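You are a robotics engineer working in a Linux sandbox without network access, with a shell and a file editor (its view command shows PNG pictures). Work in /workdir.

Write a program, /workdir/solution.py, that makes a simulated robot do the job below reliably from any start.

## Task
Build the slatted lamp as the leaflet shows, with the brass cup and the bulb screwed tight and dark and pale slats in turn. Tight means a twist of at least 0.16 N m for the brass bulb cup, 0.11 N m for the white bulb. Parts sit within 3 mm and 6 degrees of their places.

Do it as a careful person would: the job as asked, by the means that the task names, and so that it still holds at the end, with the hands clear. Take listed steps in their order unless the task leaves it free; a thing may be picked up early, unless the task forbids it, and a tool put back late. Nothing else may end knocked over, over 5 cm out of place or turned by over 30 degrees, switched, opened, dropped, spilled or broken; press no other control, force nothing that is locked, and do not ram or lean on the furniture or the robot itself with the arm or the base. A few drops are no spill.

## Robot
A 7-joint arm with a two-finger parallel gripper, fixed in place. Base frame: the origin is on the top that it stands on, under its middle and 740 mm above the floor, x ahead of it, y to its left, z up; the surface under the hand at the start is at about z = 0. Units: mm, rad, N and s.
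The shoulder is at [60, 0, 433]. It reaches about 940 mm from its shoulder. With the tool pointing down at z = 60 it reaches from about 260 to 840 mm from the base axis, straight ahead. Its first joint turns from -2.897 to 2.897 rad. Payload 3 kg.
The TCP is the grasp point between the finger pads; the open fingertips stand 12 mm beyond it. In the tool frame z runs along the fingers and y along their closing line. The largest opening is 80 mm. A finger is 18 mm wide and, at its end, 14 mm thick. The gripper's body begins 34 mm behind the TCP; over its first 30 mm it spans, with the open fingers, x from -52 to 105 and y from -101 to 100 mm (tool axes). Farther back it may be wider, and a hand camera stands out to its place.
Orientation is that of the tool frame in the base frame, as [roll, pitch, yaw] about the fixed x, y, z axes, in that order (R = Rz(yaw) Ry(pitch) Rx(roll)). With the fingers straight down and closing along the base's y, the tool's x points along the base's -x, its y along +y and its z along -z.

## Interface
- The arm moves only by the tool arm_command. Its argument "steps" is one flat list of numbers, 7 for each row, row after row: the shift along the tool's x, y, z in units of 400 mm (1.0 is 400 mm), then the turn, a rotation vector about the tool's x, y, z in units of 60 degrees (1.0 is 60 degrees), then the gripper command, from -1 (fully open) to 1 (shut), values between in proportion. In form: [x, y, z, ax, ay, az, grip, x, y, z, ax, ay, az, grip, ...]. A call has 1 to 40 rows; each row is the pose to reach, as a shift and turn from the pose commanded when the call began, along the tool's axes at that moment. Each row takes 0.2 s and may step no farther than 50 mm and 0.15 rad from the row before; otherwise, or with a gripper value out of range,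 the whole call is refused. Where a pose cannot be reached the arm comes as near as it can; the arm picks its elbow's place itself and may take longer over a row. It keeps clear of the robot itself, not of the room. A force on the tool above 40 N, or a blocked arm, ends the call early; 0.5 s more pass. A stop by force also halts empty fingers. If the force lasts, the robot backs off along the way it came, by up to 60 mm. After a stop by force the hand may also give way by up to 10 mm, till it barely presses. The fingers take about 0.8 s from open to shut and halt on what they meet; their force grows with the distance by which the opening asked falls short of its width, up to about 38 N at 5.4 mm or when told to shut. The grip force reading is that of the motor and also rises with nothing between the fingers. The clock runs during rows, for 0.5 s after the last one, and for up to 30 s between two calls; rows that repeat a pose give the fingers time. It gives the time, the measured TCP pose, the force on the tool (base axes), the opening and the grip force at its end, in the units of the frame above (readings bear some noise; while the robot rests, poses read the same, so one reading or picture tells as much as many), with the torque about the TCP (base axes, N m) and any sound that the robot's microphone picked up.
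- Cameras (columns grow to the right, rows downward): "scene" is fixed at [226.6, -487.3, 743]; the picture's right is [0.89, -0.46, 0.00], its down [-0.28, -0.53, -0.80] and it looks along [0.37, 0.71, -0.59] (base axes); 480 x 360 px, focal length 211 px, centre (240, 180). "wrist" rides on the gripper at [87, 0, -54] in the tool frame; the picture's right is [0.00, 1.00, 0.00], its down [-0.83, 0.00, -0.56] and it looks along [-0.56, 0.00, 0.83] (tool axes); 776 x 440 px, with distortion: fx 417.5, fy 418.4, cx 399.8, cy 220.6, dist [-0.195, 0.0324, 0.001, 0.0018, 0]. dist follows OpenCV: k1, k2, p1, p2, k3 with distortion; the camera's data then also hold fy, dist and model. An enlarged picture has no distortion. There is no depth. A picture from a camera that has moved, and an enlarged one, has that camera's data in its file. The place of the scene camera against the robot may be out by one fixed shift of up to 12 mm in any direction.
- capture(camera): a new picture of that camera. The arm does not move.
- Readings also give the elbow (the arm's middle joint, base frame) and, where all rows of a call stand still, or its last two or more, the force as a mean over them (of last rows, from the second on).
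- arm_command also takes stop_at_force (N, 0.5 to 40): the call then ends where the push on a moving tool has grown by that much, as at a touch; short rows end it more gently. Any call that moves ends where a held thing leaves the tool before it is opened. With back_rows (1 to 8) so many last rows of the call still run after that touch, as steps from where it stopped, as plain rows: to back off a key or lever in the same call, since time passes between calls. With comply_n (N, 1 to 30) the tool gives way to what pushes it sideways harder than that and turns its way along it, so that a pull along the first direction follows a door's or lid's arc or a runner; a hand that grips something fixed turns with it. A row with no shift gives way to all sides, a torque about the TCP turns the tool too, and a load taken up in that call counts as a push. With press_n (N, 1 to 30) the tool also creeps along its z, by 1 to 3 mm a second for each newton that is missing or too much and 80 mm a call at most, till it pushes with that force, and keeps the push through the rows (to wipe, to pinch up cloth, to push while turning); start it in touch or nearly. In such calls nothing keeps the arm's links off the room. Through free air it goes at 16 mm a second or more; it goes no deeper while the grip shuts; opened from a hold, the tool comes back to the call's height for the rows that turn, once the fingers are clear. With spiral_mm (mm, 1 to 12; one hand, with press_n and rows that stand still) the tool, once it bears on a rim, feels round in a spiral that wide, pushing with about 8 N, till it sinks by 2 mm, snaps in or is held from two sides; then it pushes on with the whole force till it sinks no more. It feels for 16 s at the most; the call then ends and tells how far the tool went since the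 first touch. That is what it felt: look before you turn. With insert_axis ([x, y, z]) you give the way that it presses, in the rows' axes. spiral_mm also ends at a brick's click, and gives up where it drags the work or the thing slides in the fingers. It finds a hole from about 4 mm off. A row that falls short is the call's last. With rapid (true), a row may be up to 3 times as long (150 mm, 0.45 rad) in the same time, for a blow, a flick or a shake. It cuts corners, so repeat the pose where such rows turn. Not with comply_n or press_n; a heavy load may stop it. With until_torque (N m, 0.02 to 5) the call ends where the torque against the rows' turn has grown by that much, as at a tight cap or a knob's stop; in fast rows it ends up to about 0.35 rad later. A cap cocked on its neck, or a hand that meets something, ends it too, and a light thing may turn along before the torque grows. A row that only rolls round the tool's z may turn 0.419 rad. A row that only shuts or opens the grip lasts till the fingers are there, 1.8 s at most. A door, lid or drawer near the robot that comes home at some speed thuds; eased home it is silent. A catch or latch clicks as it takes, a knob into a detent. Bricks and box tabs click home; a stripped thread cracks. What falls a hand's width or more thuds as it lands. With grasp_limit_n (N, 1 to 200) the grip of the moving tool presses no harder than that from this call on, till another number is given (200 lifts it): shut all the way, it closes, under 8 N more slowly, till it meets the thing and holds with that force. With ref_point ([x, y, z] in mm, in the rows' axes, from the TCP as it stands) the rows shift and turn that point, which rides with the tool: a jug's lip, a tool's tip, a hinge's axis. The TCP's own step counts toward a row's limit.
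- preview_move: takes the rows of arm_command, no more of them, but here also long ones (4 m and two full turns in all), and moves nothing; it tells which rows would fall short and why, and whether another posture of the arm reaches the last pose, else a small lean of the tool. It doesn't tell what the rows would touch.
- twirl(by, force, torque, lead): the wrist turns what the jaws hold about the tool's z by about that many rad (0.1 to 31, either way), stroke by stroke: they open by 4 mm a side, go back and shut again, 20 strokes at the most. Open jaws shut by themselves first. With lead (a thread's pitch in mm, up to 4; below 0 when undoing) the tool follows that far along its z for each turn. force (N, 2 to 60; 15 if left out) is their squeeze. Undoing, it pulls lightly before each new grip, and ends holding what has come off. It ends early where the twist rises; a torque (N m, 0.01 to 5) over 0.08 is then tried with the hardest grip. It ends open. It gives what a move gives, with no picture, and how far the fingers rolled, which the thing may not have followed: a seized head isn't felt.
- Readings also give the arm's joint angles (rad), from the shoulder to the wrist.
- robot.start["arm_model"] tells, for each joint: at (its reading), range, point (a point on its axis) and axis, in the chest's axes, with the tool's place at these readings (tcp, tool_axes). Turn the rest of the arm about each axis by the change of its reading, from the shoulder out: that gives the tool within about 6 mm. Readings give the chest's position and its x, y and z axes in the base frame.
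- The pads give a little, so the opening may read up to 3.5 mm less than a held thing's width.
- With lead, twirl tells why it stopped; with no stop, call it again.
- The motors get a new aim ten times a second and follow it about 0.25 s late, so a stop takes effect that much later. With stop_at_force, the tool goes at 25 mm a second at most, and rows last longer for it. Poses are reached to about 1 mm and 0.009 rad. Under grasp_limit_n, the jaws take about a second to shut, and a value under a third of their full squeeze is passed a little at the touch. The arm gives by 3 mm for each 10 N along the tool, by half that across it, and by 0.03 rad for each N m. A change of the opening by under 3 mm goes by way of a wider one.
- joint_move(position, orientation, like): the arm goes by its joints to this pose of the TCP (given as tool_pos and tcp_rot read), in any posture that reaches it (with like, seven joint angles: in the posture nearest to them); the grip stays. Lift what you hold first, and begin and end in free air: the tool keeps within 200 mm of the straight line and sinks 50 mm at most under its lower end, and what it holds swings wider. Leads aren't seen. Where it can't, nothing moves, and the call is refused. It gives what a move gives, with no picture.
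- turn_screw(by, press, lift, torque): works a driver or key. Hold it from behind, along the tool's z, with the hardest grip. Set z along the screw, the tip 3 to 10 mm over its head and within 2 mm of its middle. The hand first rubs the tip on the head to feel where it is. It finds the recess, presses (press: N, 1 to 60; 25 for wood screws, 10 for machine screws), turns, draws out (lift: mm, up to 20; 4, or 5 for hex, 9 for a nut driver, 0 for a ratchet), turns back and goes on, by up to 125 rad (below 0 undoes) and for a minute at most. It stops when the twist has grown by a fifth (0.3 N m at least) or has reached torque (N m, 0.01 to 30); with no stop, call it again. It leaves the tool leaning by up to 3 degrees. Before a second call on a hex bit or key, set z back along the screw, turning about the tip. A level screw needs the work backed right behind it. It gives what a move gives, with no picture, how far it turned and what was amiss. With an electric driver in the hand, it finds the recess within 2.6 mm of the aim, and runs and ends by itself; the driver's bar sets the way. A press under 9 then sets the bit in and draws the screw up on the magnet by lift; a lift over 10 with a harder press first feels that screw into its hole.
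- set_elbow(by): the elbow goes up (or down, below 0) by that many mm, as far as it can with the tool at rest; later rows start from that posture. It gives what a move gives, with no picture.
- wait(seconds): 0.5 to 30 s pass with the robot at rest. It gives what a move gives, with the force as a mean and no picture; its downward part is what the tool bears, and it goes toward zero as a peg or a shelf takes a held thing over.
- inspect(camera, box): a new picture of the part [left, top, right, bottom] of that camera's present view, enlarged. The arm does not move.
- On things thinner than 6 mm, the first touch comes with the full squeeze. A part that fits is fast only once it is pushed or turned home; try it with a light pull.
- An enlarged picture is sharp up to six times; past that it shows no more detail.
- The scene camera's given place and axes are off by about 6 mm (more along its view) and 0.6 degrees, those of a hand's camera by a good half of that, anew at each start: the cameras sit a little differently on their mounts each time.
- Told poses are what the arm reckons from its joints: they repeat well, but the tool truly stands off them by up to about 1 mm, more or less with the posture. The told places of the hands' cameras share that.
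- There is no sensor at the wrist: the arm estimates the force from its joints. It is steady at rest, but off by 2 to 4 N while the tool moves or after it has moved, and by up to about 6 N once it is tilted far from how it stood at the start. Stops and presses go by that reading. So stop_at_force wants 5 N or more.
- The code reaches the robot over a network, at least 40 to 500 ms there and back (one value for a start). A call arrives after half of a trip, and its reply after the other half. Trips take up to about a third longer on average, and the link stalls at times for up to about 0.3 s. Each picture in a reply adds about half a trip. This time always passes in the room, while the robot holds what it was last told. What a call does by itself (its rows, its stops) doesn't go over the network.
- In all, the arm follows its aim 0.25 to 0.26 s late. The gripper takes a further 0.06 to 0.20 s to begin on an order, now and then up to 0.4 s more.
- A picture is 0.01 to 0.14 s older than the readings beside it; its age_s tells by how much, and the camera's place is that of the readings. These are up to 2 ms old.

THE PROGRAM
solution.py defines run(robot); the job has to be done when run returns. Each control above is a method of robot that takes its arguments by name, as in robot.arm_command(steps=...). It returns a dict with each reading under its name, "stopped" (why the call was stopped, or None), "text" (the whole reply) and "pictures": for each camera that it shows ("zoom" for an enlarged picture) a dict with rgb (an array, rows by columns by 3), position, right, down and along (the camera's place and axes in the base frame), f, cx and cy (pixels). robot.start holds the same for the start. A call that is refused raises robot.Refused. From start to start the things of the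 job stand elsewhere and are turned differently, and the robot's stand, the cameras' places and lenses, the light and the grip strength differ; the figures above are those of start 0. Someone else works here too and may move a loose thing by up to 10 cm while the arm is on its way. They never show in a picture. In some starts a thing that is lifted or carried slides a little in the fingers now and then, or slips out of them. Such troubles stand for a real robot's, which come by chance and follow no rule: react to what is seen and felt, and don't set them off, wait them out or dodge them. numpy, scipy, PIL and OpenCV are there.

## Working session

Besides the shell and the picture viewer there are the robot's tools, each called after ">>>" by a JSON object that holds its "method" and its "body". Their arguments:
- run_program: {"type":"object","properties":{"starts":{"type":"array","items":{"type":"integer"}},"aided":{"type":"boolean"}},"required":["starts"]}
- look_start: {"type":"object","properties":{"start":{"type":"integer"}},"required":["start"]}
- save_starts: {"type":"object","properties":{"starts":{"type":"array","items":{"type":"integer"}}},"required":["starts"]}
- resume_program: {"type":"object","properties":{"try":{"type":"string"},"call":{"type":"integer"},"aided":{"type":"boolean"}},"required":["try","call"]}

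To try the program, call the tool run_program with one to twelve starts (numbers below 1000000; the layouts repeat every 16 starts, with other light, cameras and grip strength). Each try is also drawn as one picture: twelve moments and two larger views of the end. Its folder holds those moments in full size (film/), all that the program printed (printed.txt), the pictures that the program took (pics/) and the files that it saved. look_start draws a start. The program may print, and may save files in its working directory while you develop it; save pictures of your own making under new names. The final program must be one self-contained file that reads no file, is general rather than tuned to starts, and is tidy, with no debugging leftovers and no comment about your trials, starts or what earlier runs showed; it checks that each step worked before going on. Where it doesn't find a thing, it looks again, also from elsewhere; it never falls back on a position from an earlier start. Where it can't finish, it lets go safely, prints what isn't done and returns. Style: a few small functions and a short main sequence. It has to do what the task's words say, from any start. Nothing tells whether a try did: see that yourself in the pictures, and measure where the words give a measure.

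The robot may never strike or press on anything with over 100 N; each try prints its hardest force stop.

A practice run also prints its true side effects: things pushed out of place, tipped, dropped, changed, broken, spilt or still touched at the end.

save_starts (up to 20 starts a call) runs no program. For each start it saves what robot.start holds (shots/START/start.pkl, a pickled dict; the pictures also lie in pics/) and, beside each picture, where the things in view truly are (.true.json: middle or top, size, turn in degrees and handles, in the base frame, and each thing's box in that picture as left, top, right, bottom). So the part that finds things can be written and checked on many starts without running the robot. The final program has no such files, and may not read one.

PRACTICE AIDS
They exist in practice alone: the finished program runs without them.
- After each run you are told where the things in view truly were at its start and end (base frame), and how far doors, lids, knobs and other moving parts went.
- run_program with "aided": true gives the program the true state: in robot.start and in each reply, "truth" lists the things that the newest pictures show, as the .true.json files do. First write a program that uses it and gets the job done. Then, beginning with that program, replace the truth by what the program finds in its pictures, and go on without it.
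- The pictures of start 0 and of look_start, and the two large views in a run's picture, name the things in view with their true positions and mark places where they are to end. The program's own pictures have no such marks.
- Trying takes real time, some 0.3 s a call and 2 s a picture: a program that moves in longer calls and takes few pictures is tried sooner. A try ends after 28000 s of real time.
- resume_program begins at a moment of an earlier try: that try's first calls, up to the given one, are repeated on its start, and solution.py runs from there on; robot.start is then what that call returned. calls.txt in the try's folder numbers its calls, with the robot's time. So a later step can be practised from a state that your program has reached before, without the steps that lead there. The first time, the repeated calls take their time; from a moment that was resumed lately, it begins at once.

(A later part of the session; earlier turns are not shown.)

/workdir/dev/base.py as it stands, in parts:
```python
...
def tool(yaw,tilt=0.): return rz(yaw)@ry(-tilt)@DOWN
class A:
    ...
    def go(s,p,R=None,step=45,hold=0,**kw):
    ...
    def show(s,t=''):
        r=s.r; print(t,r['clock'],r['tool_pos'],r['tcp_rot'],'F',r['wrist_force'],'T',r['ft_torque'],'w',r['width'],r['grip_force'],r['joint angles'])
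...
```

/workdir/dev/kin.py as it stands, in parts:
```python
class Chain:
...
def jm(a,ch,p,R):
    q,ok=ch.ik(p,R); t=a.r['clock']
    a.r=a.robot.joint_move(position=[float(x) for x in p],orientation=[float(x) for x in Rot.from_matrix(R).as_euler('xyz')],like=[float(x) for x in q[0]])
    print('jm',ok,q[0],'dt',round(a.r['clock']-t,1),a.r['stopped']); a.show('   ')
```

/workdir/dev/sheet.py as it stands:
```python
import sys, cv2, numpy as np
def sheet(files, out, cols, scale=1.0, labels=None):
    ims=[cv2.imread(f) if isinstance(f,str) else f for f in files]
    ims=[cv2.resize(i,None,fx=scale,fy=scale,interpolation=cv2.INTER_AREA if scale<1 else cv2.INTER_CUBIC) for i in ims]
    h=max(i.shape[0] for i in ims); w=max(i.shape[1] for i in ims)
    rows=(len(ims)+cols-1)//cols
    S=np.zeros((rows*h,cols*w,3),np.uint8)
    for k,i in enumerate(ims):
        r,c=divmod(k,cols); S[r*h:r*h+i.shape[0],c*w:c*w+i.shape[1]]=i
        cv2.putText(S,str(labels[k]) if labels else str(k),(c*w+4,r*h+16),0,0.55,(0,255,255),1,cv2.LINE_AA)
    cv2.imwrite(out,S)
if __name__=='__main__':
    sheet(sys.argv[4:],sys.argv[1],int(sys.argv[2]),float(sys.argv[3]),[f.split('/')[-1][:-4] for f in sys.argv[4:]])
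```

>>> {"method": "run_program", "body": {"starts": [24,25,26,27,28,29,30,31,33,36], "aided": true}}

```text
start 24: the program ran to its end; ended at 33 s after 22 calls; force stops 0; side effects: none; picture: runs/012_start24/film.png
truly, at the start (base frame, mm): weighted lamp foot middle [353.0, -85.0, 94.0], turned 34.0 degrees; walnut cone middle [674.0, 43.0, 14.0], turned 164.0 degrees; maple ball middle [545.0, -238.0, 20.0], turned -108.0 degrees; red disc middle [711.0, -176.0, 8.0], turned 34.0 degrees; cherry spool middle [763.0, -285.0, 16.0], turned -39.0 degrees; slotted hub middle [852.0, -23.0, 12.0], turned -80.0 degrees; walnut slat middle [360.0, -205.0, 62.0], turned 180.0 degrees; maple slat middle [240.0, -205.0, 62.0], turned 180.0 degrees; walnut slat middle [300.0, -275.0, 62.0], turned 180.0 degrees; maple slat middle [300.0, -205.0, 62.0], turned 180.0 degrees; walnut slat middle [180.0, -205.0, 62.0], turned 180.0 degrees; maple slat middle [360.0, -275.0, 62.0], turned 180.0 degrees; walnut slat middle [240.0, -275.0, 62.0], turned 180.0 degrees; maple slat middle [180.0, -275.0, 62.0], turned 180.0 degrees; brass bulb cup middle [835.0, -200.0, 24.0], turned 133.0 degrees; white bulb middle [531.0, -120.0, 40.0], turned 101.0 degrees
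truly, at the end (base frame, mm): weighted lamp foot middle [353.0, -85.0, 94.0], turned 34.0 degrees; walnut cone middle [674.0, 43.0, 14.0], turned 164.0 degrees; maple ball middle [545.0, -238.0, 20.0], turned -108.0 degrees; red disc middle [711.0, -176.0, 8.0], turned 34.0 degrees; cherry spool middle [763.0, -285.0, 16.0], turned -39.0 degrees; slotted hub middle [852.0, -23.0, 12.0], turned -80.0 degrees; walnut slat middle [360.0, -205.0, 62.0], turned 180.0 degrees; maple slat middle [240.0, -205.0, 62.0], turned 180.0 degrees; walnut slat middle [300.0, -275.0, 62.0], turned 180.0 degrees; maple slat middle [300.0, -205.0, 62.0], turned 180.0 degrees; walnut slat middle [180.0, -205.0, 62.0], turned 180.0 degrees; maple slat middle [360.0, -275.0, 62.0], turned 180.0 degrees; walnut slat middle [240.0, -275.0, 62.0], turned 180.0 degrees; maple slat middle [180.0, -275.0, 62.0], turned 180.0 degrees; brass bulb cup middle [835.0, -200.0, 24.0], turned 133.0 degrees; white bulb middle [531.0, -120.0, 40.0], turned 101.0 degrees

start 25: the program ran to its end; ended at 35 s after 22 calls; force stops 0; side effects: none; picture: runs/012_start25/film.png
truly, at the start (base frame, mm): weighted lamp foot middle [492.0, 471.0, 94.0], turned 176.0 degrees; walnut cone middle [388.0, 65.0, 14.0], turned -121.0 degrees; maple ball middle [119.0, 287.0, 20.0], turned -67.0 degrees; red disc middle [497.0, 124.0, 8.0], turned 175.0 degrees; cherry spool middle [158.0, 66.0, 16.0], turned 3.0 degrees; slotted hub middle [-7.0, 283.0, 12.0], turned 108.0 degrees; walnut slat middle [540.0, 305.0, 62.0], turned 0.0 degrees; maple slat middle [660.0, 305.0, 62.0], turned 0.0 degrees; walnut slat middle [600.0, 375.0, 62.0], turned 0.0 degrees; maple slat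 middle [600.0, 305.0, 62.0], turned 0.0 degrees; walnut slat middle [720.0, 305.0, 62.0], turned 0.0 degrees; maple slat middle [540.0, 375.0, 62.0], turned 0.0 degrees; walnut slat middle [660.0, 375.0, 62.0], turned 0.0 degrees; maple slat middle [720.0, 375.0, 62.0], turned 0.0 degrees; brass bulb cup middle [346.0, 191.0, 24.0], turned 23.0 degrees; white bulb middle [376.0, 318.0, 40.0], turned 29.0 degrees
truly, at the end (base frame, mm): weighted lamp foot middle [492.0, 471.0, 94.0], turned 176.0 degrees; walnut cone middle [388.0, 65.0, 14.0], turned -121.0 degrees; maple ball middle [119.0, 287.0, 20.0], turned -67.0 degrees; cherry spool middle [158.0, 66.0, 16.0], turned 3.0 degrees; slotted hub middle [-7.0, 283.0, 12.0], turned 108.0 degrees; walnut slat middle [540.0, 305.0, 62.0], turned 0.0 degrees; maple slat middle [660.0, 305.0, 62.0], turned 0.0 degrees; walnut slat middle [600.0, 375.0, 62.0], turned 0.0 degrees; maple slat middle [600.0, 305.0, 62.0], turned 0.0 degrees; walnut slat middle [720.0, 305.0, 62.0], turned 0.0 degrees; maple slat middle [540.0, 375.0, 62.0], turned 0.0 degrees; walnut slat middle [660.0, 375.0, 62.0], turned 0.0 degrees; maple slat middle [720.0, 375.0, 62.0], turned 0.0 degrees

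start 26: the program ran to its end; ended at 38 s after 22 calls; force stops 0; side effects: none; picture: runs/012_start26/film.png
truly, at the start (base frame, mm): weighted lamp foot middle [45.0, 369.0, 94.0], turned 129.0 degrees; walnut cone middle [117.0, 696.0, 14.0], turned 125.0 degrees; maple ball middle [325.0, 422.0, 20.0], turned -148.0 degrees; red disc middle [223.0, 405.0, 8.0], turned 174.0 degrees; cherry spool middle [187.0, 475.0, 16.0], turned 50.0 degrees; slotted hub middle [156.0, 818.0, 12.0], turned -172.0 degrees; walnut slat middle [205.0, 260.0, 62.0], turned -90.0 degrees; maple slat middle [205.0, 140.0, 62.0], turned -90.0 degrees; walnut slat middle [275.0, 200.0, 62.0], turned -90.0 degrees; maple slat middle [205.0, 200.0, 62.0], turned -90.0 degrees; walnut slat middle [205.0, 80.0, 62.0], turned -90.0 degrees; maple slat middle [275.0, 260.0, 62.0], turned -90.0 degrees; walnut slat middle [275.0, 140.0, 62.0], turned -90.0 degrees; maple slat middle [275.0, 80.0, 62.0], turned -90.0 degrees; brass bulb cup middle [400.0, 412.0, 24.0], turned -99.0 degrees; white bulb middle [69.0, 550.0, 40.0], turned -116.0 degrees
truly, at the end (base frame, mm): weighted lamp foot middle [45.0, 369.0, 94.0], turned 129.0 degrees; walnut cone middle [117.0, 696.0, 14.0], turned 125.0 degrees; maple ball middle [325.0, 422.0, 20.0], turned -148.0 degrees; red disc middle [223.0, 405.0, 8.0], turned 174.0 degrees; cherry spool middle [187.0, 475.0, 16.0], turned 50.0 degrees; slotted hub middle [156.0, 818.0, 12.0], turned -172.0 degrees; walnut slat middle [205.0, 260.0, 62.0], turned -90.0 degrees; walnut slat middle [275.0, 200.0, 62.0], turned -90.0 degrees; maple slat middle [205.0, 200.0, 62.0], turned -90.0 degrees; maple slat middle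 [275.0, 260.0, 62.0], turned -90.0 degrees; walnut slat middle [275.0, 140.0, 62.0], turned -90.0 degrees; maple slat middle [275.0, 80.0, 62.0], turned -90.0 degrees; brass bulb cup middle [400.0, 412.0, 24.0], turned -99.0 degrees; white bulb middle [69.0, 550.0, 40.0], turned -116.0 degrees

start 27: the program ran to its end; ended at 32 s after 22 calls; force stops 0; side effects: none; picture: runs/012_start27/film.png
truly, at the start (base frame, mm): weighted lamp foot middle [499.0, 216.0, 94.0], turned -125.0 degrees; walnut cone middle [681.0, 64.0, 14.0], turned 20.0 degrees; maple ball middle [577.0, 398.0, 20.0], turned 4.0 degrees; red disc middle [355.0, 105.0, 8.0], turned -133.0 degrees; cherry spool middle [560.0, 37.0, 16.0], turned -17.0 degrees; slotted hub middle [739.0, 254.0, 12.0], turned -131.0 degrees; walnut slat middle [435.0, -67.0, 62.0], turned -135.0 degrees; maple slat middle [350.0, -152.0, 62.0], turned -135.0 degrees; walnut slat middle [442.0, -159.0, 62.0], turned -135.0 degrees; maple slat middle [392.0, -110.0, 62.0], turned -135.0 degrees; walnut slat middle [308.0, -194.0, 62.0], turned -135.0 degrees; maple slat middle [484.0, -117.0, 62.0], turned -135.0 degrees; walnut slat middle [400.0, -201.0, 62.0], turned -135.0 degrees; maple slat middle [357.0, -244.0, 62.0], turned -135.0 degrees; brass bulb cup middle [838.0, 198.0, 24.0], turned -112.0 degrees; white bulb middle [668.0, -64.0, 40.0], turned 165.0 degrees
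truly, at the end (base frame, mm): weighted lamp foot middle [499.0, 216.0, 94.0], turned -125.0 degrees; walnut cone middle [681.0, 64.0, 14.0], turned 20.0 degrees; maple ball middle [577.0, 398.0, 20.0], turned 4.0 degrees; red disc middle [355.0, 105.0, 8.0], turned -133.0 degrees; cherry spool middle [560.0, 37.0, 16.0], turned -17.0 degrees; slotted hub middle [739.0, 254.0, 12.0], turned -131.0 degrees; walnut slat middle [435.0, -67.0, 62.0], turned -135.0 degrees; maple slat middle [350.0, -152.0, 62.0], turned -135.0 degrees; walnut slat middle [442.0, -159.0, 62.0], turned -135.0 degrees; maple slat middle [392.0, -110.0, 62.0], turned -135.0 degrees; walnut slat middle [308.0, -194.0, 62.0], turned -135.0 degrees; maple slat middle [484.0, -117.0, 62.0], turned -135.0 degrees; walnut slat middle [400.0, -201.0, 62.0], turned -135.0 degrees; maple slat middle [357.0, -244.0, 62.0], turned -135.0 degrees; brass bulb cup middle [838.0, 198.0, 24.0], turned -112.0 degrees; white bulb middle [668.0, -64.0, 40.0], turned 165.0 degrees

start 28: the program ran to its end; ended at 31 s after 22 calls; force stops 0; side effects: none; picture: runs/012_start28/film.png
truly, at the start (base frame, mm): weighted lamp foot middle [571.0, 189.0, 94.0], turned 0.0 degrees; walnut cone middle [367.0, 141.0, 14.0], turned -125.0 degrees; maple ball middle [439.0, 255.0, 20.0], turned -156.0 degrees; red disc middle [526.0, 334.0, 8.0], turned -1.0 degrees; cherry spool middle [301.0, 338.0, 16.0], turned 97.0 degrees; slotted hub middle [234.0, 84.0, 12.0], turned -64.0 degrees; walnut slat middle [690.0, 255.0, 62.0], turned 0.0 degrees; maple slat middle [810.0, 255.0, 62.0], turned 0.0 degrees; walnut slat middle [750.0, 325.0, 62.0], turned 0.0 degrees; maple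 slat middle [750.0, 255.0, 62.0], turned 0.0 degrees; walnut slat middle [870.0, 255.0, 62.0], turned 0.0 degrees; maple slat middle [690.0, 325.0, 62.0], turned 0.0 degrees; walnut slat middle [810.0, 325.0, 62.0], turned 0.0 degrees; maple slat middle [870.0, 325.0, 62.0], turned 0.0 degrees; brass bulb cup middle [632.0, 65.0, 24.0], turned 83.0 degrees; white bulb middle [426.0, 359.0, 40.0], turned -109.0 degrees
truly, at the end (base frame, mm): weighted lamp foot middle [571.0, 189.0, 94.0], turned 0.0 degrees; walnut cone middle [367.0, 141.0, 14.0], turned -125.0 degrees; maple ball middle [439.0, 255.0, 20.0], turned -156.0 degrees; red disc middle [526.0, 334.0, 8.0], turned -1.0 degrees; cherry spool middle [301.0, 338.0, 16.0], turned 97.0 degrees; slotted hub middle [234.0, 84.0, 12.0], turned -64.0 degrees; walnut slat middle [690.0, 255.0, 62.0], turned 0.0 degrees; maple slat middle [810.0, 255.0, 62.0], turned 0.0 degrees; walnut slat middle [750.0, 325.0, 62.0], turned 0.0 degrees; maple slat middle [750.0, 255.0, 62.0], turned 0.0 degrees; walnut slat middle [870.0, 255.0, 62.0], turned 0.0 degrees; maple slat middle [690.0, 325.0, 62.0], turned 0.0 degrees; walnut slat middle [810.0, 325.0, 62.0], turned 0.0 degrees; maple slat middle [870.0, 325.0, 62.0], turned 0.0 degrees; brass bulb cup middle [632.0, 65.0, 24.0], turned 83.0 degrees; white bulb middle [426.0, 359.0, 40.0], turned -109.0 degrees

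start 29: the program ran to its end; ended at 33 s after 22 calls; force stops 0; side effects: none; picture: runs/012_start29/film.png
truly, at the start (base frame, mm): weighted lamp foot middle [369.0, -313.0, 94.0], turned -86.0 degrees; walnut cone middle [564.0, -261.0, 14.0], turned 94.0 degrees; maple ball middle [680.0, -264.0, 20.0], turned -144.0 degrees; red disc middle [375.0, -183.0, 8.0], turned 144.0 degrees; cherry spool middle [478.0, -34.0, 16.0], turned 26.0 degrees; slotted hub middle [622.0, -27.0, 12.0], turned -136.0 degrees; walnut slat middle [260.0, -255.0, 62.0], turned 180.0 degrees; maple slat middle [140.0, -255.0, 62.0], turned 180.0 degrees; walnut slat middle [200.0, -325.0, 62.0], turned 180.0 degrees; maple slat middle [200.0, -255.0, 62.0], turned 180.0 degrees; walnut slat middle [80.0, -255.0, 62.0], turned 180.0 degrees; maple slat middle [260.0, -325.0, 62.0], turned 180.0 degrees; walnut slat middle [140.0, -325.0, 62.0], turned 180.0 degrees; maple slat middle [80.0, -325.0, 62.0], turned 180.0 degrees; brass bulb cup middle [503.0, -127.0, 24.0], turned -174.0 degrees; white bulb middle [521.0, -426.0, 40.0], turned -13.0 degrees
truly, at the end (base frame, mm): weighted lamp foot middle [369.0, -313.0, 94.0], turned -86.0 degrees; walnut cone middle [564.0, -261.0, 14.0], turned 94.0 degrees; maple ball middle [680.0, -264.0, 20.0], turned -144.0 degrees; red disc middle [375.0, -183.0, 8.0], turned 144.0 degrees; cherry spool middle [478.0, -34.0, 16.0], turned 26.0 degrees; slotted hub middle [622.0, -27.0, 12.0], turned -136.0 degrees; walnut slat middle [260.0, -255.0, 62.0], turned 180.0 degrees; maple slat middle [140.0, -255.0, 62.0], turned 180.0 degrees; walnut slat middle [200.0, -325.0, 62.0], turned 180.0 degrees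; maple slat middle [200.0, -255.0, 62.0], turned 180.0 degrees; walnut slat middle [80.0, -255.0, 62.0], turned 180.0 degrees; maple slat middle [260.0, -325.0, 62.0], turned 180.0 degrees; walnut slat middle [140.0, -325.0, 62.0], turned 180.0 degrees; maple slat middle [80.0, -325.0, 62.0], turned 180.0 degrees; brass bulb cup middle [503.0, -127.0, 24.0], turned -174.0 degrees; white bulb middle [521.0, -426.0, 40.0], turned -13.0 degrees

start 30: the program ran to its end; ended at 34 s after 22 calls; force stops 0; side effects: none; picture: runs/012_start30/film.png
truly, at the start (base frame, mm): weighted lamp foot middle [437.0, -128.0, 94.0], turned 89.0 degrees; walnut cone middle [379.0, -318.0, 14.0], turned 162.0 degrees; maple ball middle [696.0, -308.0, 20.0], turned 172.0 degrees; red disc middle [502.0, -373.0, 8.0], turned -13.0 degrees; cherry spool middle [626.0, -145.0, 16.0], turned 179.0 degrees; slotted hub middle [812.0, -155.0, 12.0], turned 106.0 degrees; walnut slat middle [310.0, -255.0, 62.0], turned 180.0 degrees; maple slat middle [190.0, -255.0, 62.0], turned 180.0 degrees; walnut slat middle [250.0, -325.0, 62.0], turned 180.0 degrees; maple slat middle [250.0, -255.0, 62.0], turned 180.0 degrees; walnut slat middle [130.0, -255.0, 62.0], turned 180.0 degrees; maple slat middle [310.0, -325.0, 62.0], turned 180.0 degrees; walnut slat middle [190.0, -325.0, 62.0], turned 180.0 degrees; maple slat middle [130.0, -325.0, 62.0], turned 180.0 degrees; brass bulb cup middle [246.0, -170.0, 24.0], turned -88.0 degrees; white bulb middle [346.0, -399.0, 40.0], turned 103.0 degrees
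truly, at the end (base frame, mm): weighted lamp foot middle [437.0, -128.0, 94.0], turned 89.0 degrees; walnut cone middle [379.0, -318.0, 14.0], turned 162.0 degrees; maple ball middle [696.0, -308.0, 20.0], turned 172.0 degrees; red disc middle [502.0, -373.0, 8.0], turned -13.0 degrees; cherry spool middle [626.0, -145.0, 16.0], turned 179.0 degrees; slotted hub middle [812.0, -155.0, 12.0], turned 106.0 degrees; walnut slat middle [310.0, -255.0, 62.0], turned 180.0 degrees; maple slat middle [190.0, -255.0, 62.0], turned 180.0 degrees; walnut slat middle [250.0, -325.0, 62.0], turned 180.0 degrees; maple slat middle [250.0, -255.0, 62.0], turned 180.0 degrees; walnut slat middle [130.0, -255.0, 62.0], turned 180.0 degrees; maple slat middle [310.0, -325.0, 62.0], turned 180.0 degrees; walnut slat middle [190.0, -325.0, 62.0], turned 180.0 degrees; maple slat middle [130.0, -325.0, 62.0], turned 180.0 degrees; brass bulb cup middle [246.0, -170.0, 24.0], turned -88.0 degrees; white bulb middle [346.0, -399.0, 40.0], turned 103.0 degrees

start 31: the program ran to its end; ended at 35 s after 22 calls; force stops 0; side effects: none; picture: runs/012_start31/film.png
truly, at the start (base frame, mm): weighted lamp foot middle [420.0, -254.0, 94.0], turned 12.0 degrees; walnut cone middle [562.0, -291.0, 14.0], turned -106.0 degrees; maple ball middle [345.0, -61.0, 20.0], turned -20.0 degrees; red disc middle [826.0, -323.0, 8.0], turned 36.0 degrees; cherry spool middle [563.0, -394.0, 16.0], turned 55.0 degrees; slotted hub middle [848.0, -183.0, 12.0], turned 25.0 degrees; walnut slat middle [310.0, -255.0, 62.0], turned 180.0 degrees; maple slat middle [190.0, -255.0, 62.0], turned 180.0 degrees; walnut slat middle [250.0, -325.0, 62.0], turned 180.0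 degrees; maple slat middle [250.0, -255.0, 62.0], turned 180.0 degrees; walnut slat middle [130.0, -255.0, 62.0], turned 180.0 degrees; maple slat middle [310.0, -325.0, 62.0], turned 180.0 degrees; walnut slat middle [190.0, -325.0, 62.0], turned 180.0 degrees; maple slat middle [130.0, -325.0, 62.0], turned 180.0 degrees; brass bulb cup middle [663.0, -208.0, 24.0], turned 62.0 degrees; white bulb middle [613.0, -28.0, 40.0], turned 99.0 degrees
truly, at the end (base frame, mm): weighted lamp foot middle [420.0, -254.0, 94.0], turned 12.0 degrees; walnut cone middle [562.0, -291.0, 14.0], turned -106.0 degrees; maple ball middle [345.0, -61.0, 20.0], turned -20.0 degrees; red disc middle [826.0, -323.0, 8.0], turned 36.0 degrees; cherry spool middle [563.0, -394.0, 16.0], turned 55.0 degrees; slotted hub middle [848.0, -183.0, 12.0], turned 25.0 degrees; walnut slat middle [310.0, -255.0, 62.0], turned 180.0 degrees; maple slat middle [190.0, -255.0, 62.0], turned 180.0 degrees; walnut slat middle [250.0, -325.0, 62.0], turned 180.0 degrees; maple slat middle [250.0, -255.0, 62.0], turned 180.0 degrees; walnut slat middle [130.0, -255.0, 62.0], turned 180.0 degrees; maple slat middle [310.0, -325.0, 62.0], turned 180.0 degrees; walnut slat middle [190.0, -325.0, 62.0], turned 180.0 degrees; maple slat middle [130.0, -325.0, 62.0], turned 180.0 degrees; brass bulb cup middle [663.0, -208.0, 24.0], turned 62.0 degrees; white bulb middle [613.0, -28.0, 40.0], turned 99.0 degrees

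start 33: the program crashed; ended at 1 s after 2 calls; force stops 0; side effects: none; picture: runs/012_start33/film.png
truly, at the start (base frame, mm): weighted lamp foot middle [47.0, 460.0, 94.0], turned -130.0 degrees; walnut cone middle [351.0, 304.0, 14.0], turned 2.0 degrees; maple ball middle [350.0, 525.0, 20.0], turned 139.0 degrees; red disc middle [86.0, 612.0, 8.0], turned 41.0 degrees; cherry spool middle [199.0, 798.0, 16.0], turned -10.0 degrees; slotted hub middle [80.0, 790.0, 12.0], turned 64.0 degrees; walnut slat middle [205.0, 310.0, 62.0], turned -90.0 degrees; maple slat middle [205.0, 190.0, 62.0], turned -90.0 degrees; walnut slat middle [275.0, 250.0, 62.0], turned -90.0 degrees; maple slat middle [205.0, 250.0, 62.0], turned -90.0 degrees; walnut slat middle [205.0, 130.0, 62.0], turned -90.0 degrees; maple slat middle [275.0, 310.0, 62.0], turned -90.0 degrees; walnut slat middle [275.0, 190.0, 62.0], turned -90.0 degrees; maple slat middle [275.0, 130.0, 62.0], turned -90.0 degrees; brass bulb cup middle [231.0, 514.0, 24.0], turned -48.0 degrees; white bulb middle [193.0, 444.0, 40.0], turned -16.0 degrees
truly, at the end (base frame, mm): weighted lamp foot middle [47.0, 460.0, 94.0], turned -130.0 degrees; walnut cone middle [351.0, 304.0, 14.0], turned 2.0 degrees; maple ball middle [350.0, 525.0, 20.0], turned 139.0 degrees; red disc middle [86.0, 612.0, 8.0], turned 41.0 degrees; cherry spool middle [199.0, 798.0, 16.0], turned -10.0 degrees; slotted hub middle [80.0, 790.0, 12.0], turned 64.0 degrees; walnut slat middle [205.0, 310.0, 62.0], turned -90.0 degrees; maple slat middle [205.0, 190.0, 62.0], turned -90.0 degrees; walnut slat middle [275.0, 250.0, 62.0], turned -90.0 degrees; maple slat middle [205.0, 250.0,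 62.0], turned -90.0 degrees; walnut slat middle [205.0, 130.0, 62.0], turned -90.0 degrees; maple slat middle [275.0, 310.0, 62.0], turned -90.0 degrees; walnut slat middle [275.0, 190.0, 62.0], turned -90.0 degrees; maple slat middle [275.0, 130.0, 62.0], turned -90.0 degrees; brass bulb cup middle [231.0, 514.0, 24.0], turned -48.0 degrees; white bulb middle [193.0, 444.0, 40.0], turned -16.0 degrees
Traceback (most recent call last):
  File "solution.py", line 82, in run
    b=min(az+d,1.85); goto([60+340*np.cos(b),340*np.sin(b),470],tool(b,tilt)); cap('survey')
                      ~~~~^^^^^^^^^^^^^^^^^^^^^^^^^^^^^^^^^^^^^^^^^^^^^^^^^^^
  File "solution.py", line 76, in goto
    with contextlib.redirect_stdout(io.StringIO()): jm(a,ch,p,R)
                                                    ~~^^^^^^^^^^
  File "solution.py", line 70, in jm
    a.r=a.robot.joint_move(position=[float(x) for x in p],orientation=[float(x) for x in Rot.from_matrix(R).as_euler('xyz')],like=[float(x) for x in q[0]])
        ~~~~~~~~~~~~~~~~~~^^^^^^^^^^^^^^^^^^^^^^^^^^^^^^^^^^^^^^^^^^^^^^^^^^^^^^^^^^^^^^^^^^^^^^^^^^^^^^^^^^^^^^^^^^^^^^^^^^^^^^^^^^^^^^^^^^^^^^^^^^^^^^^^^
Refused: it found no way there; nothing moved

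start 36: the program ran to its end; ended at 31 s after 22 calls; force stops 0; side effects: none; picture: runs/012_start36/film.png
truly, at the start (base frame, mm): weighted lamp foot middle [442.0, 333.0, 94.0], turned -177.0 degrees; walnut cone middle [183.0, 283.0, 14.0], turned 176.0 degrees; maple ball middle [242.0, 144.0, 20.0], turned 85.0 degrees; red disc middle [347.0, 486.0, 8.0], turned -55.0 degrees; cherry spool middle [392.0, 142.0, 16.0], turned 112.0 degrees; slotted hub middle [80.0, 390.0, 12.0], turned -87.0 degrees; walnut slat middle [590.0, 355.0, 62.0], turned 0.0 degrees; maple slat middle [710.0, 355.0, 62.0], turned 0.0 degrees; walnut slat middle [650.0, 425.0, 62.0], turned 0.0 degrees; maple slat middle [650.0, 355.0, 62.0], turned 0.0 degrees; walnut slat middle [770.0, 355.0, 62.0], turned 0.0 degrees; maple slat middle [590.0, 425.0, 62.0], turned 0.0 degrees; walnut slat middle [710.0, 425.0, 62.0], turned 0.0 degrees; maple slat middle [770.0, 425.0, 62.0], turned 0.0 degrees; brass bulb cup middle [216.0, 433.0, 24.0], turned -153.0 degrees; white bulb middle [438.0, 524.0, 40.0], turned 30.0 degrees
truly, at the end (base frame, mm): weighted lamp foot middle [442.0, 333.0, 94.0], turned -177.0 degrees; walnut cone middle [183.0, 283.0, 14.0], turned 176.0 degrees; maple ball middle [242.0, 144.0, 20.0], turned 85.0 degrees; red disc middle [347.0, 486.0, 8.0], turned -55.0 degrees; cherry spool middle [392.0, 142.0, 16.0], turned 112.0 degrees; slotted hub middle [80.0, 390.0, 12.0], turned -87.0 degrees; walnut slat middle [590.0, 355.0, 62.0], turned 0.0 degrees; maple slat middle [710.0, 355.0, 62.0], turned 0.0 degrees; walnut slat middle [650.0, 425.0, 62.0], turned 0.0 degrees; maple slat middle [650.0, 355.0, 62.0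], turned 0.0 degrees; walnut slat middle [770.0, 355.0, 62.0], turned 0.0 degrees; maple slat middle [590.0, 425.0, 62.0], turned 0.0 degrees; walnut slat middle [710.0, 425.0, 62.0], turned 0.0 degrees; maple slat middle [770.0, 425.0, 62.0], turned 0.0 degrees; brass bulb cup middle [216.0, 433.0, 24.0], turned -153.0 degrees; white bulb middle [438.0, 524.0, 40.0], turned 30.0 degrees
```

```bash
cd /workdir; ls runs/*/log.pkl
```

```text
runs/011_start16/log.pkl
runs/011_start18/log.pkl
runs/011_start19/log.pkl
runs/011_start21/log.pkl
runs/011_start22/log.pkl
runs/011_start23/log.pkl
runs/012_start24/log.pkl
runs/012_start25/log.pkl
runs/012_start26/log.pkl
runs/012_start27/log.pkl
runs/012_start28/log.pkl
runs/012_start29/log.pkl
runs/012_start30/log.pkl
runs/012_start31/log.pkl
runs/012_start36/log.pkl
```

```bash
cd /workdir
cat dev/base.py dev/kin.py > solution.py; cat >> solution.py <<'E'
def run(robot):
    a=A(robot); ch=Chain(robot.start); print(robot.start['pictures']['scene']['position'])
    a.go([330,250,330],tool(0.6))
    a.go([330,250,330],tool(0.9,1.0)); a.show(); robot.capture(camera='wrist')
    a.go([330,250,330],tool(1.8,1.0)); a.show(); robot.capture(camera='wrist')
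    a.go([330,250,330],tool(2.7,0.9)); a.show(); robot.capture(camera='wrist')
    a.go([330,250,330],tool(1.8,0.2));a.go([330,250,330],tool(0.6,0)); a.go([99,442,400],tool(0))
    for b,r,z in [(1.48,340,470),(1.48,340,400),(1.48,400,350),(1.0,340,470),(1.48,340,470),(1.85,340,470),(1.85,400,380),(2.1,400,350)]:
        try: jm(a,ch,[60+r*np.cos(b),r*np.sin(b),z],tool(b))
        except robot.Refused as e: print(b,r,z,e)
E
```

```text
(no output)
```

>>> {"method": "run_program", "body": {"starts": [33]}}

```text
start 33: the program ran to its end; ended at 7 s after 18 calls; force stops 0; side effects: none; picture: runs/013_start33/film.png
truly, at the start (base frame, mm): weighted lamp foot middle [47.0, 460.0, 94.0], turned -130.0 degrees; walnut cone middle [351.0, 304.0, 14.0], turned 2.0 degrees; maple ball middle [350.0, 525.0, 20.0], turned 139.0 degrees; red disc middle [86.0, 612.0, 8.0], turned 41.0 degrees; cherry spool middle [199.0, 798.0, 16.0], turned -10.0 degrees; slotted hub middle [80.0, 790.0, 12.0], turned 64.0 degrees; walnut slat middle [205.0, 310.0, 62.0], turned -90.0 degrees; maple slat middle [205.0, 190.0, 62.0], turned -90.0 degrees; walnut slat middle [275.0, 250.0, 62.0], turned -90.0 degrees; maple slat middle [205.0, 250.0, 62.0], turned -90.0 degrees; walnut slat middle [205.0, 130.0, 62.0], turned -90.0 degrees; maple slat middle [275.0, 310.0, 62.0], turned -90.0 degrees; walnut slat middle [275.0, 190.0, 62.0], turned -90.0 degrees; maple slat middle [275.0, 130.0, 62.0], turned -90.0 degrees; brass bulb cup middle [231.0, 514.0, 24.0], turned -48.0 degrees; white bulb middle [193.0, 444.0, 40.0], turned -16.0 degrees
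truly, at the end (base frame, mm): weighted lamp foot middle [47.0, 460.0, 94.0], turned -130.0 degrees; walnut cone middle [351.0, 304.0, 14.0], turned 2.0 degrees; maple ball middle [350.0, 525.0, 20.0], turned 139.0 degrees; red disc middle [86.0, 612.0, 8.0], turned 41.0 degrees; cherry spool middle [199.0, 798.0, 16.0], turned -10.0 degrees; slotted hub middle [80.0, 790.0, 12.0], turned 64.0 degrees; walnut slat middle [205.0, 310.0, 62.0], turned -90.0 degrees; maple slat middle [205.0, 190.0, 62.0], turned -90.0 degrees; walnut slat middle [275.0, 250.0, 62.0], turned -90.0 degrees; maple slat middle [205.0, 250.0, 62.0], turned -90.0 degrees; walnut slat middle [205.0, 130.0, 62.0], turned -90.0 degrees; maple slat middle [275.0, 310.0, 62.0], turned -90.0 degrees; walnut slat middle [275.0, 190.0, 62.0], turned -90.0 degrees; maple slat middle [275.0, 130.0, 62.0], turned -90.0 degrees; brass bulb cup middle [231.0, 514.0, 24.0], turned -48.0 degrees; white bulb middle [193.0, 444.0, 40.0], turned -16.0 degrees
[391.8 646.9 738. ]
 2.6 [-13.6, 311.4, 307.0] [3.141, -0.004, -3.039] F [0.5, -1.1, -0.1] T [0.19, 0.08, -0.06] w 80.0 0.0 [0.592, -1.463, 1.272, 2.813, 1.257, 1.566, 0.803]
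 3.5 [-13.6, 311.4, 307.0] [3.141, -0.004, -3.039] F [0.5, -1.2, -0.1] T [0.17, 0.08, -0.06] w 80.0 0.2 [0.592, -1.463, 1.272, 2.813, 1.257, 1.566, 0.803]
 4.4 [-13.6, 311.4, 307.0] [3.141, -0.004, -3.039] F [0.6, -1.0, -0.1] T [0.14, 0.11, -0.07] w 80.0 0.0 [0.592, -1.463, 1.272, 2.813, 1.257, 1.566, 0.803]
1.48 340 470 it found no way there; nothing moved
1.48 340 400 it found no way there; nothing moved
1.48 400 350 it found no way there; nothing moved
1.0 340 470 it found no way there; nothing moved
1.48 340 470 it found no way there; nothing moved
1.85 340 470 it found no way there; nothing moved
1.85 400 380 it found no way there; nothing moved
2.1 400 350 it found no way there; nothing moved
```

```bash
cd /workdir; python3 dev/sheet.py dev/b.png 2 0.9 $(ls runs/013_start33/pics/*_wrist.png | tail -3) runs/013_start33/pics/000_scene.png; head -5 runs/013_start33/printed.txt
```

```text
[391.8 646.9 738. ]
 2.6 [-13.6, 311.4, 307.0] [3.141, -0.004, -3.039] F [0.5, -1.1, -0.1] T [0.19, 0.08, -0.06] w 80.0 0.0 [0.592, -1.463, 1.272, 2.813, 1.257, 1.566, 0.803]
 3.5 [-13.6, 311.4, 307.0] [3.141, -0.004, -3.039] F [0.5, -1.2, -0.1] T [0.17, 0.08, -0.06] w 80.0 0.2 [0.592, -1.463, 1.272, 2.813, 1.257, 1.566, 0.803]
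 4.4 [-13.6, 311.4, 307.0] [3.141, -0.004, -3.039] F [0.6, -1.0, -0.1] T [0.14, 0.11, -0.07] w 80.0 0.0 [0.592, -1.463, 1.272, 2.813, 1.257, 1.566, 0.803]
1.48 340 470 it found no way there; nothing moved
```

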